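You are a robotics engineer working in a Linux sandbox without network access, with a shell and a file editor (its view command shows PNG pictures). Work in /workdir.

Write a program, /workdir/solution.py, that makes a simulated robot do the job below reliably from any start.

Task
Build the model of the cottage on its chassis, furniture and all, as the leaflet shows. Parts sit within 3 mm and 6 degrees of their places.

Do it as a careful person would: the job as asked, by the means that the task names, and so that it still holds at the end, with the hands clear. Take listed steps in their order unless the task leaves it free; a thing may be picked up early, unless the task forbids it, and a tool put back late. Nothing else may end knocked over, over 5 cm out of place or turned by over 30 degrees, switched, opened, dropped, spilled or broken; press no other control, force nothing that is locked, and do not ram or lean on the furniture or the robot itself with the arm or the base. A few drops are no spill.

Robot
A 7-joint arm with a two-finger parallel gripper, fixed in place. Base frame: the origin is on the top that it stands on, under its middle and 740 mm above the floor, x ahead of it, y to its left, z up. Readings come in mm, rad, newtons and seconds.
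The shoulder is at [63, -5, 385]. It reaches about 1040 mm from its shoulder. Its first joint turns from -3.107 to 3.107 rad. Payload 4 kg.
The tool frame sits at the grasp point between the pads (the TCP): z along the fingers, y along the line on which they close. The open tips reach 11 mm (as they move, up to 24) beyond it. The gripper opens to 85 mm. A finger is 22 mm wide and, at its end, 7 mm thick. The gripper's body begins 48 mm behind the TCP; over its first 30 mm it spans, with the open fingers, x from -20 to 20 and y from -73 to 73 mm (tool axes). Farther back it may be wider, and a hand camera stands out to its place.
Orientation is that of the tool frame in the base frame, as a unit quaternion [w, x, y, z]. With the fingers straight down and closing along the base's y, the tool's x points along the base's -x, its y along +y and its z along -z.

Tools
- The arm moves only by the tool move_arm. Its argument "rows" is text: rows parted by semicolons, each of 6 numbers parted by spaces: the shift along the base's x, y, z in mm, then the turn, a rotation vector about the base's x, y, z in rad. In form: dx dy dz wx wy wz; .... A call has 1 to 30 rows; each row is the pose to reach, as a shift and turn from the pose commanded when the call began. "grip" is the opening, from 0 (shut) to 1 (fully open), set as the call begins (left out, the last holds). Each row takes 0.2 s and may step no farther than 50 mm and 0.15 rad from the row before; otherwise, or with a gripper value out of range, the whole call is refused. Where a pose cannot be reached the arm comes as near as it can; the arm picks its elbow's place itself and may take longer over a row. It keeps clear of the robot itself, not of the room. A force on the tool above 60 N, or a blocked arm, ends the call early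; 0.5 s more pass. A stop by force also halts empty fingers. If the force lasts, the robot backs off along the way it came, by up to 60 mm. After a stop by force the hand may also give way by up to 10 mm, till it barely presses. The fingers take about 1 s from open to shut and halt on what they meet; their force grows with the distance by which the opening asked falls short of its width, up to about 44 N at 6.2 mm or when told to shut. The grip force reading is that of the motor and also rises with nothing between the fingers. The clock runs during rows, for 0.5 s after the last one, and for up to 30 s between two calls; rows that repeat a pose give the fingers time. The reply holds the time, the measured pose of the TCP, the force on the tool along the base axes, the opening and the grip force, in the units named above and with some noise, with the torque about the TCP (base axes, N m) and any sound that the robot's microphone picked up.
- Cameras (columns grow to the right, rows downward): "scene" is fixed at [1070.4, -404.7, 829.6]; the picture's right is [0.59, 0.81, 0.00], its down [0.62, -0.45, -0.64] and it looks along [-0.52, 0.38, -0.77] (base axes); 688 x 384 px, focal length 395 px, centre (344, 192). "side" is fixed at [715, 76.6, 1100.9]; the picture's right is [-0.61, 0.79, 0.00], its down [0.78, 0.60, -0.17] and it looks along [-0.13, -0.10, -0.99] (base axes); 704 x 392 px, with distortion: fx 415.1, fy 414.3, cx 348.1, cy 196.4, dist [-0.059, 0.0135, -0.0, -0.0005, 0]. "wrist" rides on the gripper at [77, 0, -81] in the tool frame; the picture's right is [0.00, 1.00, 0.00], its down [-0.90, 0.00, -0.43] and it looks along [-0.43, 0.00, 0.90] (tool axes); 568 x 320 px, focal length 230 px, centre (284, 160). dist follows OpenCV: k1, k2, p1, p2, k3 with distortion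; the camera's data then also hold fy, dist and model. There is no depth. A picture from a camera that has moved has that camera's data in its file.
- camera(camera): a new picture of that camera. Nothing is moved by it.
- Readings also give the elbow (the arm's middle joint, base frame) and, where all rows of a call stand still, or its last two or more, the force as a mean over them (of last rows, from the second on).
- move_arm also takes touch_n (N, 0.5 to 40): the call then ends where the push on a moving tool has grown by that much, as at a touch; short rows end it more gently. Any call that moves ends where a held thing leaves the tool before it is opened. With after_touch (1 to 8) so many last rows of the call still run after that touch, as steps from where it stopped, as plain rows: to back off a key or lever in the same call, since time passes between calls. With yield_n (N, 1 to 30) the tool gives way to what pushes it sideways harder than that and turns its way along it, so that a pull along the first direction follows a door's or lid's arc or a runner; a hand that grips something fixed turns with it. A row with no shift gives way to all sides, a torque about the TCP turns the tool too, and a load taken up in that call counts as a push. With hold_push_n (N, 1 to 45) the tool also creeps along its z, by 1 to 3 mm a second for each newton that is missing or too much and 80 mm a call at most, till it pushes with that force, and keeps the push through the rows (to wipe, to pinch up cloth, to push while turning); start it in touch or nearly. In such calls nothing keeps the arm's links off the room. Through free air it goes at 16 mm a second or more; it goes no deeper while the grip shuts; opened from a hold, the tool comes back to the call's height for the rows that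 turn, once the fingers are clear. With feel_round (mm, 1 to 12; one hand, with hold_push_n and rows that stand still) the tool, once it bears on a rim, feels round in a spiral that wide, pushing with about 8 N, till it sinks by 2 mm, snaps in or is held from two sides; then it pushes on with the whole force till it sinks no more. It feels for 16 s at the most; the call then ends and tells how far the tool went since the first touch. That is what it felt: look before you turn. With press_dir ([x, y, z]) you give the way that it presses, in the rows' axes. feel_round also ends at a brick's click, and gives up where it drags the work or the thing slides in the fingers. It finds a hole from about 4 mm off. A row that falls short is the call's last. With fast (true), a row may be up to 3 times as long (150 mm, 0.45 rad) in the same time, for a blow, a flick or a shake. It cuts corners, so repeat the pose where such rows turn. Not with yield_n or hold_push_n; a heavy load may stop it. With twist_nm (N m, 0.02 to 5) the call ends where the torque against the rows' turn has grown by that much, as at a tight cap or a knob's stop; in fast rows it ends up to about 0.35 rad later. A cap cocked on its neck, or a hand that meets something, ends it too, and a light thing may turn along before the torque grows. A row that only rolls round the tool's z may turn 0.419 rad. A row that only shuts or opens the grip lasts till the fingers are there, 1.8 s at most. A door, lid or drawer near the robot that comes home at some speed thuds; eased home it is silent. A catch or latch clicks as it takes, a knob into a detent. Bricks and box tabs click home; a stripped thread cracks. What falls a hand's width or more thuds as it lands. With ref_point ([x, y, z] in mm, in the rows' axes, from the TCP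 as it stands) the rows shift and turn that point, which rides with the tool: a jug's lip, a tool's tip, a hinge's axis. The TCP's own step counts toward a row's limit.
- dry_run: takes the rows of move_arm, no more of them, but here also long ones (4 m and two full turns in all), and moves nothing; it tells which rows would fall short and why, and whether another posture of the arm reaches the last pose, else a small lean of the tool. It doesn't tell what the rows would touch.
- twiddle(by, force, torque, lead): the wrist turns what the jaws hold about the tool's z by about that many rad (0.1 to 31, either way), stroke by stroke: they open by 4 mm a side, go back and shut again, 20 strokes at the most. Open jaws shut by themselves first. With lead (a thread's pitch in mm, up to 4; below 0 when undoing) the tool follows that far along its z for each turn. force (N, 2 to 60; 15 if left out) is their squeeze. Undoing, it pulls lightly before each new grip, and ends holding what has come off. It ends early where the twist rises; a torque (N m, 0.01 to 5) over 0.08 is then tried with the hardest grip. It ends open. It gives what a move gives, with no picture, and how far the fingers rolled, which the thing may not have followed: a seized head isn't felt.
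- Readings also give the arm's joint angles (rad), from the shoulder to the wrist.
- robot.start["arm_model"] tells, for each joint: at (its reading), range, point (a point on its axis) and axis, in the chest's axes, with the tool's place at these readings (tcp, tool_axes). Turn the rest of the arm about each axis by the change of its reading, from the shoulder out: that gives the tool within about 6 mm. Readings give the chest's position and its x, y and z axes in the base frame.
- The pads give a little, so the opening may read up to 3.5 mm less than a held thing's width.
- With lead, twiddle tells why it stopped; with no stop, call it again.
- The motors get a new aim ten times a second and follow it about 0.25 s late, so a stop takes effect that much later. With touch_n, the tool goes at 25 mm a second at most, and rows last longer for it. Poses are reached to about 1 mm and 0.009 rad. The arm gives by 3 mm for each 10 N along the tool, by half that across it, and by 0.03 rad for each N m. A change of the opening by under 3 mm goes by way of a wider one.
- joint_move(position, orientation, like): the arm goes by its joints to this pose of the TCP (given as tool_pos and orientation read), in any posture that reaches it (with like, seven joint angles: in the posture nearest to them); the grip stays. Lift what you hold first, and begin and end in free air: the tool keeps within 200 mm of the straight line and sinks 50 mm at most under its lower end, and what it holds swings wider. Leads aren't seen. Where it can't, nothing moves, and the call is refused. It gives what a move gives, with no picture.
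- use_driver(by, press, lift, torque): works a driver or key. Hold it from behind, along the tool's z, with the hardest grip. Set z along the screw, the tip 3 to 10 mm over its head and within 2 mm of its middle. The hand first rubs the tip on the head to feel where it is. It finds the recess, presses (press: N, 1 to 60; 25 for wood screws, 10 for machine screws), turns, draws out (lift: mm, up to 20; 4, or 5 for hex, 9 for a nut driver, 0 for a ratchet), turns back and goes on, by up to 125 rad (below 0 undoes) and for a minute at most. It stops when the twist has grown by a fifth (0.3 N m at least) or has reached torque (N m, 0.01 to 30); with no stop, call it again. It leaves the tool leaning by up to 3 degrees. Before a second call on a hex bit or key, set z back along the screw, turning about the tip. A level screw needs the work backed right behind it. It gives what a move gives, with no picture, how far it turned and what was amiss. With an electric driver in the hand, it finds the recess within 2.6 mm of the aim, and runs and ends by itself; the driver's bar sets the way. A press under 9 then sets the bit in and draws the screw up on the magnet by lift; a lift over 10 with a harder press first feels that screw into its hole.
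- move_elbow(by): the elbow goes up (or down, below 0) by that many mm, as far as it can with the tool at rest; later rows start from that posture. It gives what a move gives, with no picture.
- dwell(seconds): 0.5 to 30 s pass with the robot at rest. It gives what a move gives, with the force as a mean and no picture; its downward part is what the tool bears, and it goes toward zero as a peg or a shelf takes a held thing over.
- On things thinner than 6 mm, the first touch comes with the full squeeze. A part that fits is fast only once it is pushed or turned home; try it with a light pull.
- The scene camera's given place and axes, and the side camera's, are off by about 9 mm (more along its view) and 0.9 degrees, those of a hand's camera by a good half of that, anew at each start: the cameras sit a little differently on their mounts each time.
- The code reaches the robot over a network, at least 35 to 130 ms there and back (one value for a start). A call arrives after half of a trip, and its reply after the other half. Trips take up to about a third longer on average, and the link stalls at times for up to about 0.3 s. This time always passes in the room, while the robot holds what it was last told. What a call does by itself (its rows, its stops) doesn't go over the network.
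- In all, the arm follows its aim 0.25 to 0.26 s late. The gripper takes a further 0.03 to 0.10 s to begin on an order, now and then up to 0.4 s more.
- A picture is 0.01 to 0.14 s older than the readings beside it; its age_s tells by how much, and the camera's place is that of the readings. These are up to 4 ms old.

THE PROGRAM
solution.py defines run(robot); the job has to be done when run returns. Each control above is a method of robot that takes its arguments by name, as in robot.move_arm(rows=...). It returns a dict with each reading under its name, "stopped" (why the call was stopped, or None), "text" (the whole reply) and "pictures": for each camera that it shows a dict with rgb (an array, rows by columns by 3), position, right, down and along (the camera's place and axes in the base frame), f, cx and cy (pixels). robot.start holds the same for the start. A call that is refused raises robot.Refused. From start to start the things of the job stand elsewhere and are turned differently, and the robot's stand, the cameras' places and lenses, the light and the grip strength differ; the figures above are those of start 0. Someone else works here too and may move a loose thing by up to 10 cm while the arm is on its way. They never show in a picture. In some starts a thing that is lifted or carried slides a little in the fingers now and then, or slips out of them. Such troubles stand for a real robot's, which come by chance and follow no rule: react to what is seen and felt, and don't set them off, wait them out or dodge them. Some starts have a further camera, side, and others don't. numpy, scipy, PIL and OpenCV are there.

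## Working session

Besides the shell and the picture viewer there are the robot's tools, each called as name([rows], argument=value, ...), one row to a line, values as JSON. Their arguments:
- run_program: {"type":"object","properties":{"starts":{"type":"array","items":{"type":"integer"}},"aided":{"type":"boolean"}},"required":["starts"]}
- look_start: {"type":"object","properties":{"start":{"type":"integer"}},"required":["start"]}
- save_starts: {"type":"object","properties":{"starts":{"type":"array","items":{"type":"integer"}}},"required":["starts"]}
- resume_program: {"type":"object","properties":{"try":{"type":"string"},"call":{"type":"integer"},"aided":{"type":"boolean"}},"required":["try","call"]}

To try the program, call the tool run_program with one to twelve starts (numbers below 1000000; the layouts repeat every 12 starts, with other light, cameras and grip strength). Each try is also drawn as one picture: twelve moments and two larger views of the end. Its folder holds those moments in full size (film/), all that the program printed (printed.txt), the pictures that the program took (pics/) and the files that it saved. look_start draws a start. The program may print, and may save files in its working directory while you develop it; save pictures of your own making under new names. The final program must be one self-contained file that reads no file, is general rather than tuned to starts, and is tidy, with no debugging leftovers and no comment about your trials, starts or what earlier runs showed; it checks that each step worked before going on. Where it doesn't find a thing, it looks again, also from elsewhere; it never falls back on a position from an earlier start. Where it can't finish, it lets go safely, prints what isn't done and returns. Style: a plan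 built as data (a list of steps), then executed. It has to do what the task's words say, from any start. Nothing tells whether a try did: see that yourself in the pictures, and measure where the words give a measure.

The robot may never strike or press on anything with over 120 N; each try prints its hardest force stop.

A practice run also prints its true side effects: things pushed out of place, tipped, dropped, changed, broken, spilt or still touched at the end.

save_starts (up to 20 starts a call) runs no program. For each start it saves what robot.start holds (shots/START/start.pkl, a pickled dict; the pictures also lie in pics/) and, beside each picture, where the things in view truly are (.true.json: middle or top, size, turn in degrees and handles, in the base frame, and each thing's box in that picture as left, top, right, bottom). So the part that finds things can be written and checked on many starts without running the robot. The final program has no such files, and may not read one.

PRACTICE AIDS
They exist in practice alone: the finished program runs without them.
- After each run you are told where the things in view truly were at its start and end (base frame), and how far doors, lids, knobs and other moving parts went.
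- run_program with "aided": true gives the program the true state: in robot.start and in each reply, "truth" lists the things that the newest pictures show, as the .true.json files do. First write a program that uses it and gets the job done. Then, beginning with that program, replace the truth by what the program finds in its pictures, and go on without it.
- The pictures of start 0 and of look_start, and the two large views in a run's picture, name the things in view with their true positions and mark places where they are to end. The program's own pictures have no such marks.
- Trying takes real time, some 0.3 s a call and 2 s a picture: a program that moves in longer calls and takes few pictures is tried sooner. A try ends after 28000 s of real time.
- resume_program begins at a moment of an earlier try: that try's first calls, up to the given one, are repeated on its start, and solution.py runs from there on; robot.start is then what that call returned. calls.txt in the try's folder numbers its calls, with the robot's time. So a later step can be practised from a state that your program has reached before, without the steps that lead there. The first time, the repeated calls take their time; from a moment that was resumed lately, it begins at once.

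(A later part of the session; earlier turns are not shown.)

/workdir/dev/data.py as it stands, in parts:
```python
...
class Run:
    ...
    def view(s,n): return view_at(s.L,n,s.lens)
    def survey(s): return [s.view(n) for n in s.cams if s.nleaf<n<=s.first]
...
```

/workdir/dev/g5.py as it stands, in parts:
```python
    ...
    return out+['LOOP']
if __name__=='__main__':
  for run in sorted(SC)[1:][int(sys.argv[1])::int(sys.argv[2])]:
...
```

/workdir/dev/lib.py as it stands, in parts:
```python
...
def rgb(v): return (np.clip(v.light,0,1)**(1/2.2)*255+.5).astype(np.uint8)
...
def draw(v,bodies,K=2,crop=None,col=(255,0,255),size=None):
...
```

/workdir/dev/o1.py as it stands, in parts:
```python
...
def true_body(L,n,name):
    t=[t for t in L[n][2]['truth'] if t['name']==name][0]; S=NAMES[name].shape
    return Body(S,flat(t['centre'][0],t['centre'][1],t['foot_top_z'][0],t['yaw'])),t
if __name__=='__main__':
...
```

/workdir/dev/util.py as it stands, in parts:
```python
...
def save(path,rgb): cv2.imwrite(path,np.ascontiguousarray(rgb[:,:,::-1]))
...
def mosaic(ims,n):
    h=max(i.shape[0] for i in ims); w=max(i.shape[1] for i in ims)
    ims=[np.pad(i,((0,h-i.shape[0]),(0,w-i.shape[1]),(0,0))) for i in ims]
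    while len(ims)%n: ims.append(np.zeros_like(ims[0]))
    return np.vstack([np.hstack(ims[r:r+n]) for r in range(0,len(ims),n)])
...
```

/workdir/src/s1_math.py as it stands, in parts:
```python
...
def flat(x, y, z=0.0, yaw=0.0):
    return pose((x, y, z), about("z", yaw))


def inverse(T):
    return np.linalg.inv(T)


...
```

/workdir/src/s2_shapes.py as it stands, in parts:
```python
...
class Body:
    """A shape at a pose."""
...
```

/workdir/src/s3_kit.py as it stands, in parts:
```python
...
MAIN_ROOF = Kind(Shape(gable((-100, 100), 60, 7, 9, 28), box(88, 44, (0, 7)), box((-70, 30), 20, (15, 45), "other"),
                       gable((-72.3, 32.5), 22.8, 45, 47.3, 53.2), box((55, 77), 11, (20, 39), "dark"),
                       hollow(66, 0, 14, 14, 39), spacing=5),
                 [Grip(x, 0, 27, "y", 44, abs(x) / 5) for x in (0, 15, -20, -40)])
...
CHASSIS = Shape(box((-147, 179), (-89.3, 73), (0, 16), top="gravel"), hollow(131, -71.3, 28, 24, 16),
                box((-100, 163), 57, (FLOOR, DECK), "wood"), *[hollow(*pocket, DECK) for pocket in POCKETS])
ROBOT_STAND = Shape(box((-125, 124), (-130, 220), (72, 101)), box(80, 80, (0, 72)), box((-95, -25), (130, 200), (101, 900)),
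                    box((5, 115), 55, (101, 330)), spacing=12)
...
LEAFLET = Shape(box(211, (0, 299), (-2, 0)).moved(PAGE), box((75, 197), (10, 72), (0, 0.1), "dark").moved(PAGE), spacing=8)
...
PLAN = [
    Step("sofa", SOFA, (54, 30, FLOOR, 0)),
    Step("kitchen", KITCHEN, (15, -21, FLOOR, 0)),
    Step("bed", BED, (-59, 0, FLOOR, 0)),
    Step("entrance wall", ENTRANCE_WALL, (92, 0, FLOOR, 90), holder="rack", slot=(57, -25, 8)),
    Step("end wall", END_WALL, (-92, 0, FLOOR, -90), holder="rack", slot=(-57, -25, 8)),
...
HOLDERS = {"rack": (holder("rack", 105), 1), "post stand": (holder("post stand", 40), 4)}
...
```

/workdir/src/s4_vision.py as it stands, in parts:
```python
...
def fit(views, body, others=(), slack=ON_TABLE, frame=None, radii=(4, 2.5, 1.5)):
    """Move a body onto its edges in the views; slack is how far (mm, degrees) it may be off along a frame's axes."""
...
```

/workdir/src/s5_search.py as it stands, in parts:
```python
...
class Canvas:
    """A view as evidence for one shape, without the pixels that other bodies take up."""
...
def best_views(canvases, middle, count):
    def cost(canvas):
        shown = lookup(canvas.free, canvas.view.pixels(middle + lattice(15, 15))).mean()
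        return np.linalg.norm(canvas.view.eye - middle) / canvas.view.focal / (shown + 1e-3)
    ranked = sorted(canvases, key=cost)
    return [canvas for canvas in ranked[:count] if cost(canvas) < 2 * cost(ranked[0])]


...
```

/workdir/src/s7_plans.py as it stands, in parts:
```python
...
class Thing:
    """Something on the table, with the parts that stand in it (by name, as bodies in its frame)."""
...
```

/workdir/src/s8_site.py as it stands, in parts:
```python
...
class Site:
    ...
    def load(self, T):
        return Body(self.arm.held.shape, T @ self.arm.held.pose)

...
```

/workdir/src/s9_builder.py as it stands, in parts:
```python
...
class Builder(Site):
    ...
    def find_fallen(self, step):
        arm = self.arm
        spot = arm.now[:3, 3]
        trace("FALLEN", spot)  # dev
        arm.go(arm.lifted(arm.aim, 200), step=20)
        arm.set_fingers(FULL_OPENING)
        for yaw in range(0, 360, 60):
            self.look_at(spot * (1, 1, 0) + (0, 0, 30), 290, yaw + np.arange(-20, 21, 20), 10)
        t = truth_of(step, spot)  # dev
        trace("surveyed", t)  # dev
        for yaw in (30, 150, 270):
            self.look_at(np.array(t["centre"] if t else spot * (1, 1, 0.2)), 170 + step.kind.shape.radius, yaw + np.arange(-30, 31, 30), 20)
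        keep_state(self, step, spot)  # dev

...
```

```bash
cd /workdir; cat > /tmp/t.py <<'E'
exec(open('/workdir/dev/data.py').read())
ims=[]
for s,T in ((151,flat(40.25,-477.98,0,-85.12)),(152,flat(15.06,-479,0,92.9)),(154,flat(67.26,-287.6,0,-95.5))):
    R=Run(f'017_start{s}'); V=R.survey(); b=Body(MAIN_ROOF.shape,T); lf=Body(LEAFLET,R.leaflet)
    C=best_views([Canvas(v,b.shape,[lf]) for v in V],b.middle,3)
    for c in C[:2]: ims.append(draw(c.view,[b,lf],1))
    print(len(C),fit([c.view for c in C],b,[lf,Body(CHASSIS,R.H)]).count, inverse(R.H)@T)
    ims.append(cv2.resize(np.array(R.L[2][2]['pictures']['scene']['rgb']),(568,320)))
save('/tmp/a.png',mosaic(ims,3))
E
python /tmp/t.py
```

```text
3 49 [[ -1.    -0.03   0.   -51.94]
 [  0.03  -1.     0.   197.53]
 [  0.     0.     1.     0.  ]
 [  0.     0.     0.     1.  ]]
3 115 [[  1.    -0.06   0.   -73.84]
 [  0.06   1.     0.   211.61]
 [  0.     0.     1.     0.  ]
 [  0.     0.     0.     1.  ]]
3 120 [[ -1.    -0.04   0.    38.34]
 [  0.04  -1.     0.   193.1 ]
 [  0.     0.     1.     0.  ]
 [  0.     0.     0.     1.  ]]
```

View /tmp/a.png

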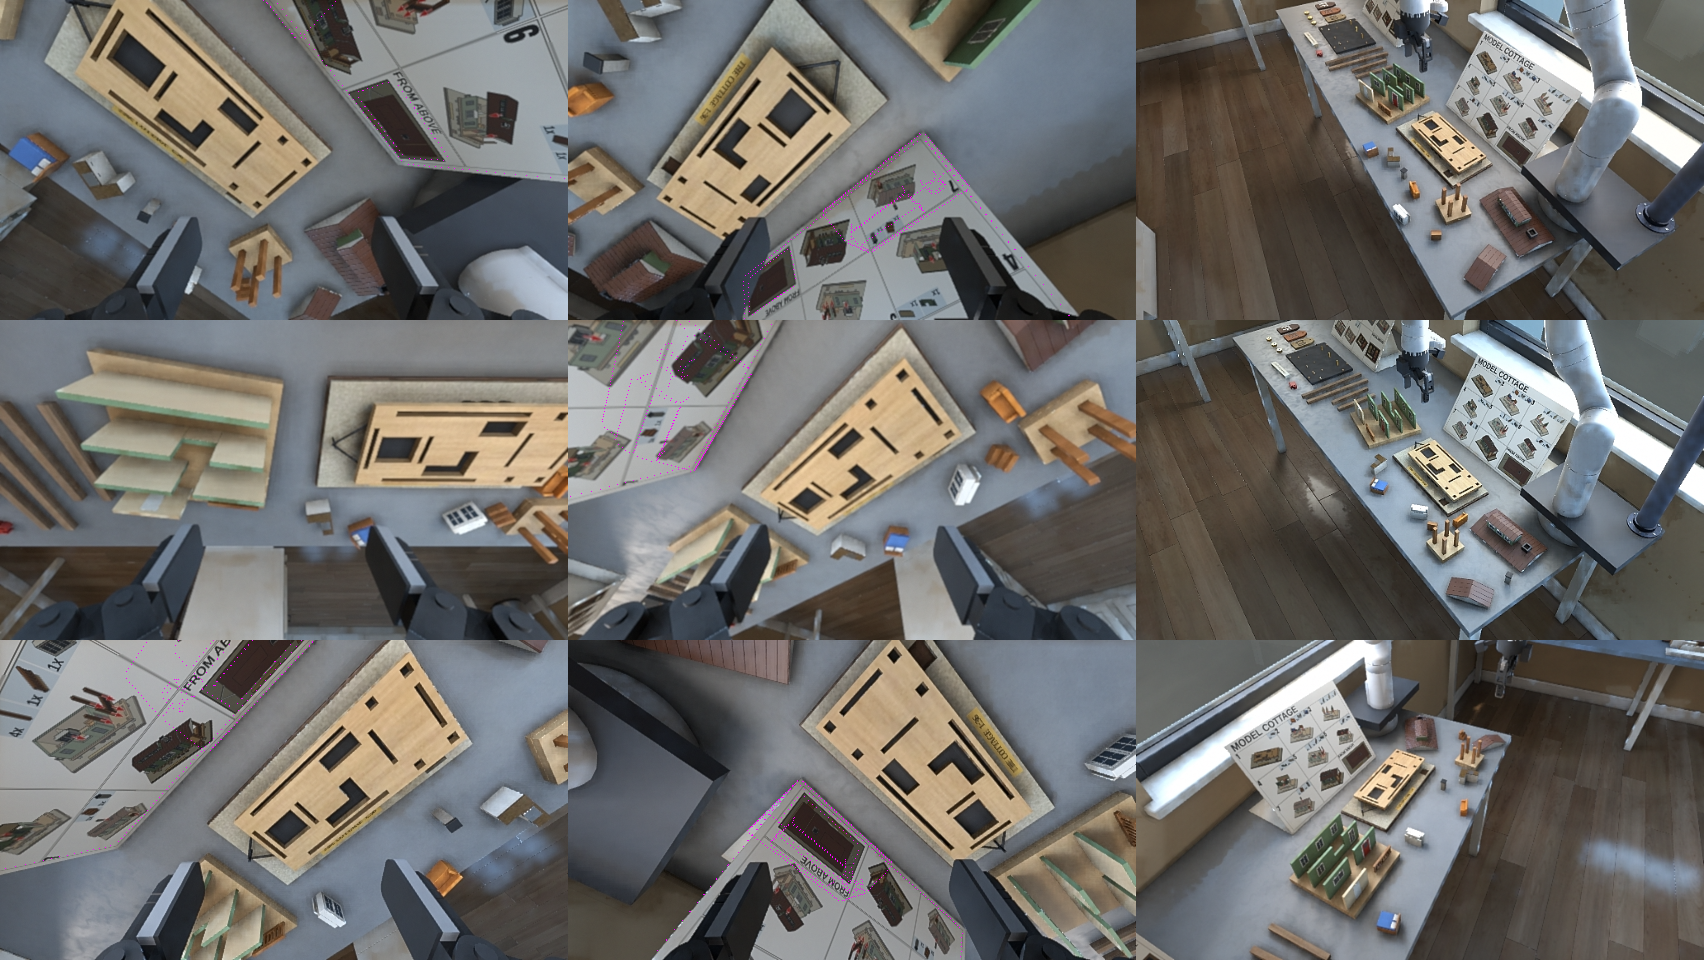

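View /workdir/runs/017_start152/film.png

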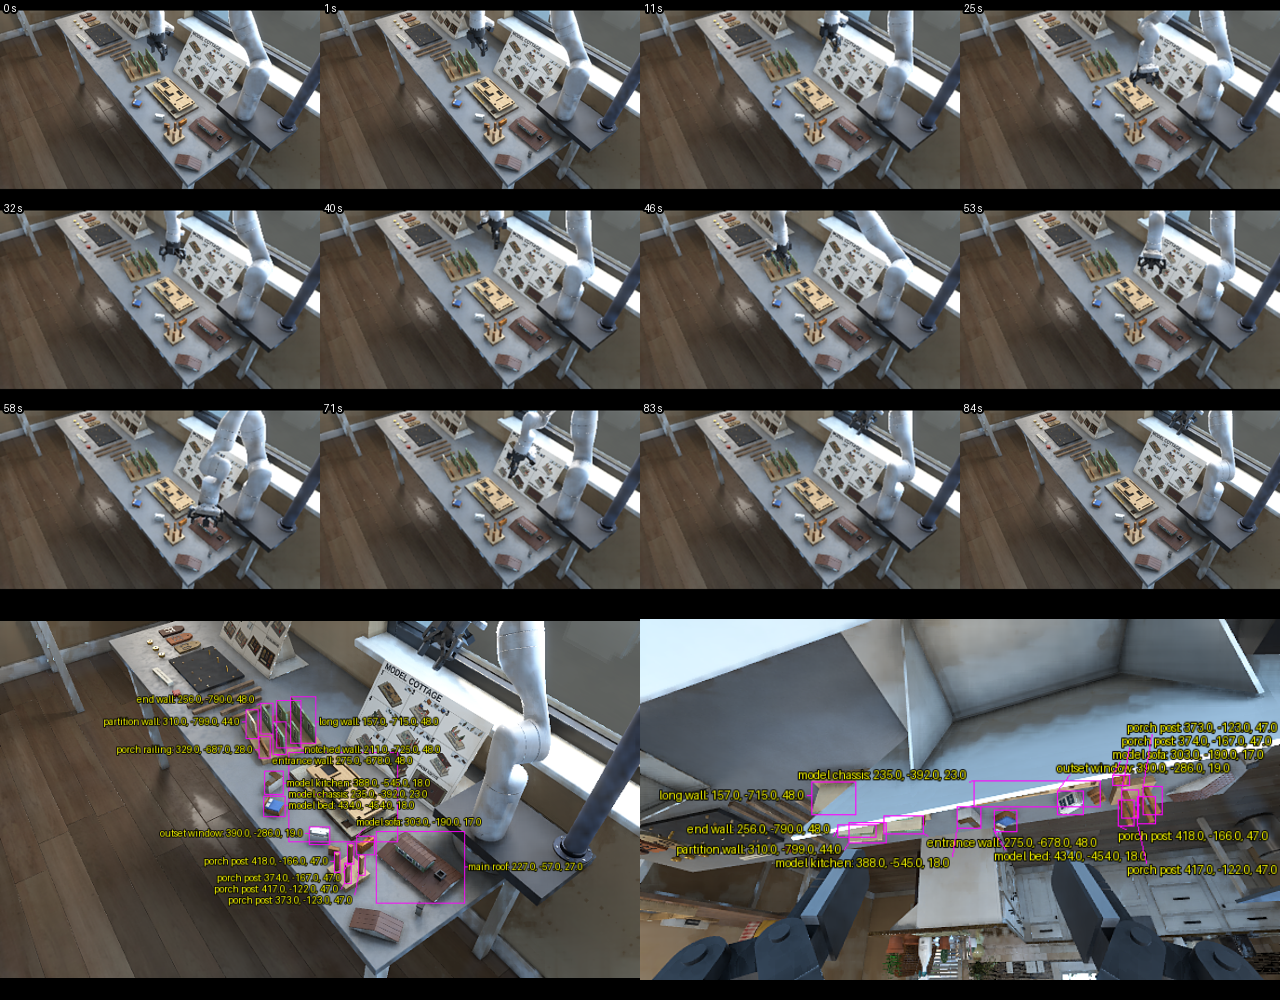

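```bash
cd /workdir; cat > dev/fl.py <<'E'
exec(open('/workdir/dev/data.py').read())
def states(run):
    out=[]
    try: f=open(f'/workdir/runs/{run}/states.pkl','rb')
    except FileNotFoundError: return out
    while True:
        try: out.append(pickle.load(f))
        except EOFError: return out
STEP={s.name:s for s in PLAN}
def things_of(st):
    out={}
    for k,(T,riders) in st['things'].items():
        shape={'robot':ROBOT_STAND,'chassis':CHASSIS,'leaflet':LEAFLET,**{h:v[0] for h,v in HOLDERS.items()}}.get(k) or STEP[k].kind.shape
        out[k]=Thing(shape,T,1,{n:Body(STEP[n].kind.shape,P) for n,P in riders.items()})
    return out
def cases(pattern):
    for d in sorted(glob.glob(f'/workdir/runs/{pattern}*')):
        run=d.split('/')[-1]; S=states(run)
        if not S: continue
        R=Run(run); falls=[int(l.split()[0][1:]) for l in R.lines if ' FALLEN ' in l]; sur=[int(l.split()[0][1:]) for l in R.lines if ' surveyed ' in l]
        for st in S:
            a=max(n for n in falls if n<st['n']); b=max(n for n in sur if n<=st['n'])
            yield R,st,[n for n in R.cams if a<n<=b],[n for n in R.cams if b<n<=st['n']]
if __name__=='__main__':
    ims=[]
    for R,st,ring,close in cases(sys.argv[1]):
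        t=st['truth']; print(len(ims),R.name,st['step'],st['spot'].round(),t and (t['centre'],t['tilt'],t['foot_top_z']),len(ring),len(close))
        v=R.view((close or ring)[0]); im=rgb(v)[:,84:484].copy(); cv2.putText(im,f'{len(ims)} {st["step"]}',(3,15),0,.6,(255,255,0),2); ims.append(im)
    save('/tmp/a.png',mosaic(ims,5))
E
python dev/fl.py 017
```

```text
0 017_start150 entrance wall [ 609. -259.  201.] ([648.0, -258.0, 40.0], 60, [18.0, 62.0]) 6 3
1 017_start150 notched wall [ 586. -269.  220.] ([642.0, -341.0, 22.0], 90, [19.0, 25.0]) 6 3
2 017_start150 post 3 [354. -83. 139.] ([369.0, -48.0, 51.0], 90, [46.0, 56.0]) 0 3
3 017_start150 window [523. -46. 181.] ([452.0, 77.0, 12.0], 90, [0.0, 24.0]) 6 3
4 017_start150 main roof [ 484. -110.  204.] ([482.0, -66.0, 114.0], 25, [46.0, 181.0]) 0 3
5 017_start150 steps [401. 201. 159.] None 6 3
6 017_start150 chimney [398. 242. 167.] None 6 3
7 017_start153 end wall [ 279. -686.  202.] ([255.0, -578.0, 17.0], 111, [0.0, 34.0]) 6 3
8 017_start153 post 2 [ 248. -227.  212.] ([331.0, -250.0, 5.0], 90, [0.0, 10.0]) 1 3
9 017_start153 window [ 367. -369.   98.] ([368.0, -358.0, 19.0], 0, [0.0, 38.0]) 6 3
10 017_start153 main roof [310. -23. 181.] ([308.0, -25.0, 27.0], 0, [0.0, 53.0]) 6 3
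11 017_start153 chimney [ 459. -215.  161.] None 6 3
12 017_start155 sofa [ 275. -308.  101.] ([274.0, -305.0, 57.0], 14, [36.0, 79.0]) 0 3
13 017_start155 bed [ 303. -418.   95.] ([304.0, -419.0, 54.0], 0, [36.0, 72.0]) 0 3
14 017_start155 entrance wall [ 346. -387.  201.] ([354.0, -502.0, 26.0], 88, [0.0, 52.0]) 0 3
15 017_start155 end wall [ 355. -704.  188.] ([355.0, -706.0, 48.0], 0, [9.0, 87.0]) 5 3
16 017_start155 notched wall [ 356. -309.  136.] ([358.0, -340.0, 85.0], 0, [46.0, 124.0]) 2 3
17 017_start155 railing [ 305. -209.  169.] ([322.0, -234.0, 65.0], 0, [46.0, 84.0]) 0 3
18 017_start155 post 4 [ 353. -250.  213.] ([310.0, -245.0, 51.0], 90, [46.0, 56.0]) 1 3
19 017_start155 window [ 357. -345.  163.] ([357.0, -336.0, 134.0], 39, [103.0, 165.0]) 3 3
20 017_start155 main roof [ 434. -368.  203.] ([440.0, -365.0, 31.0], 7, [-2.0, 65.0]) 6 3
21 017_start155 chimney [490. -28. 103.] None 6 3
```

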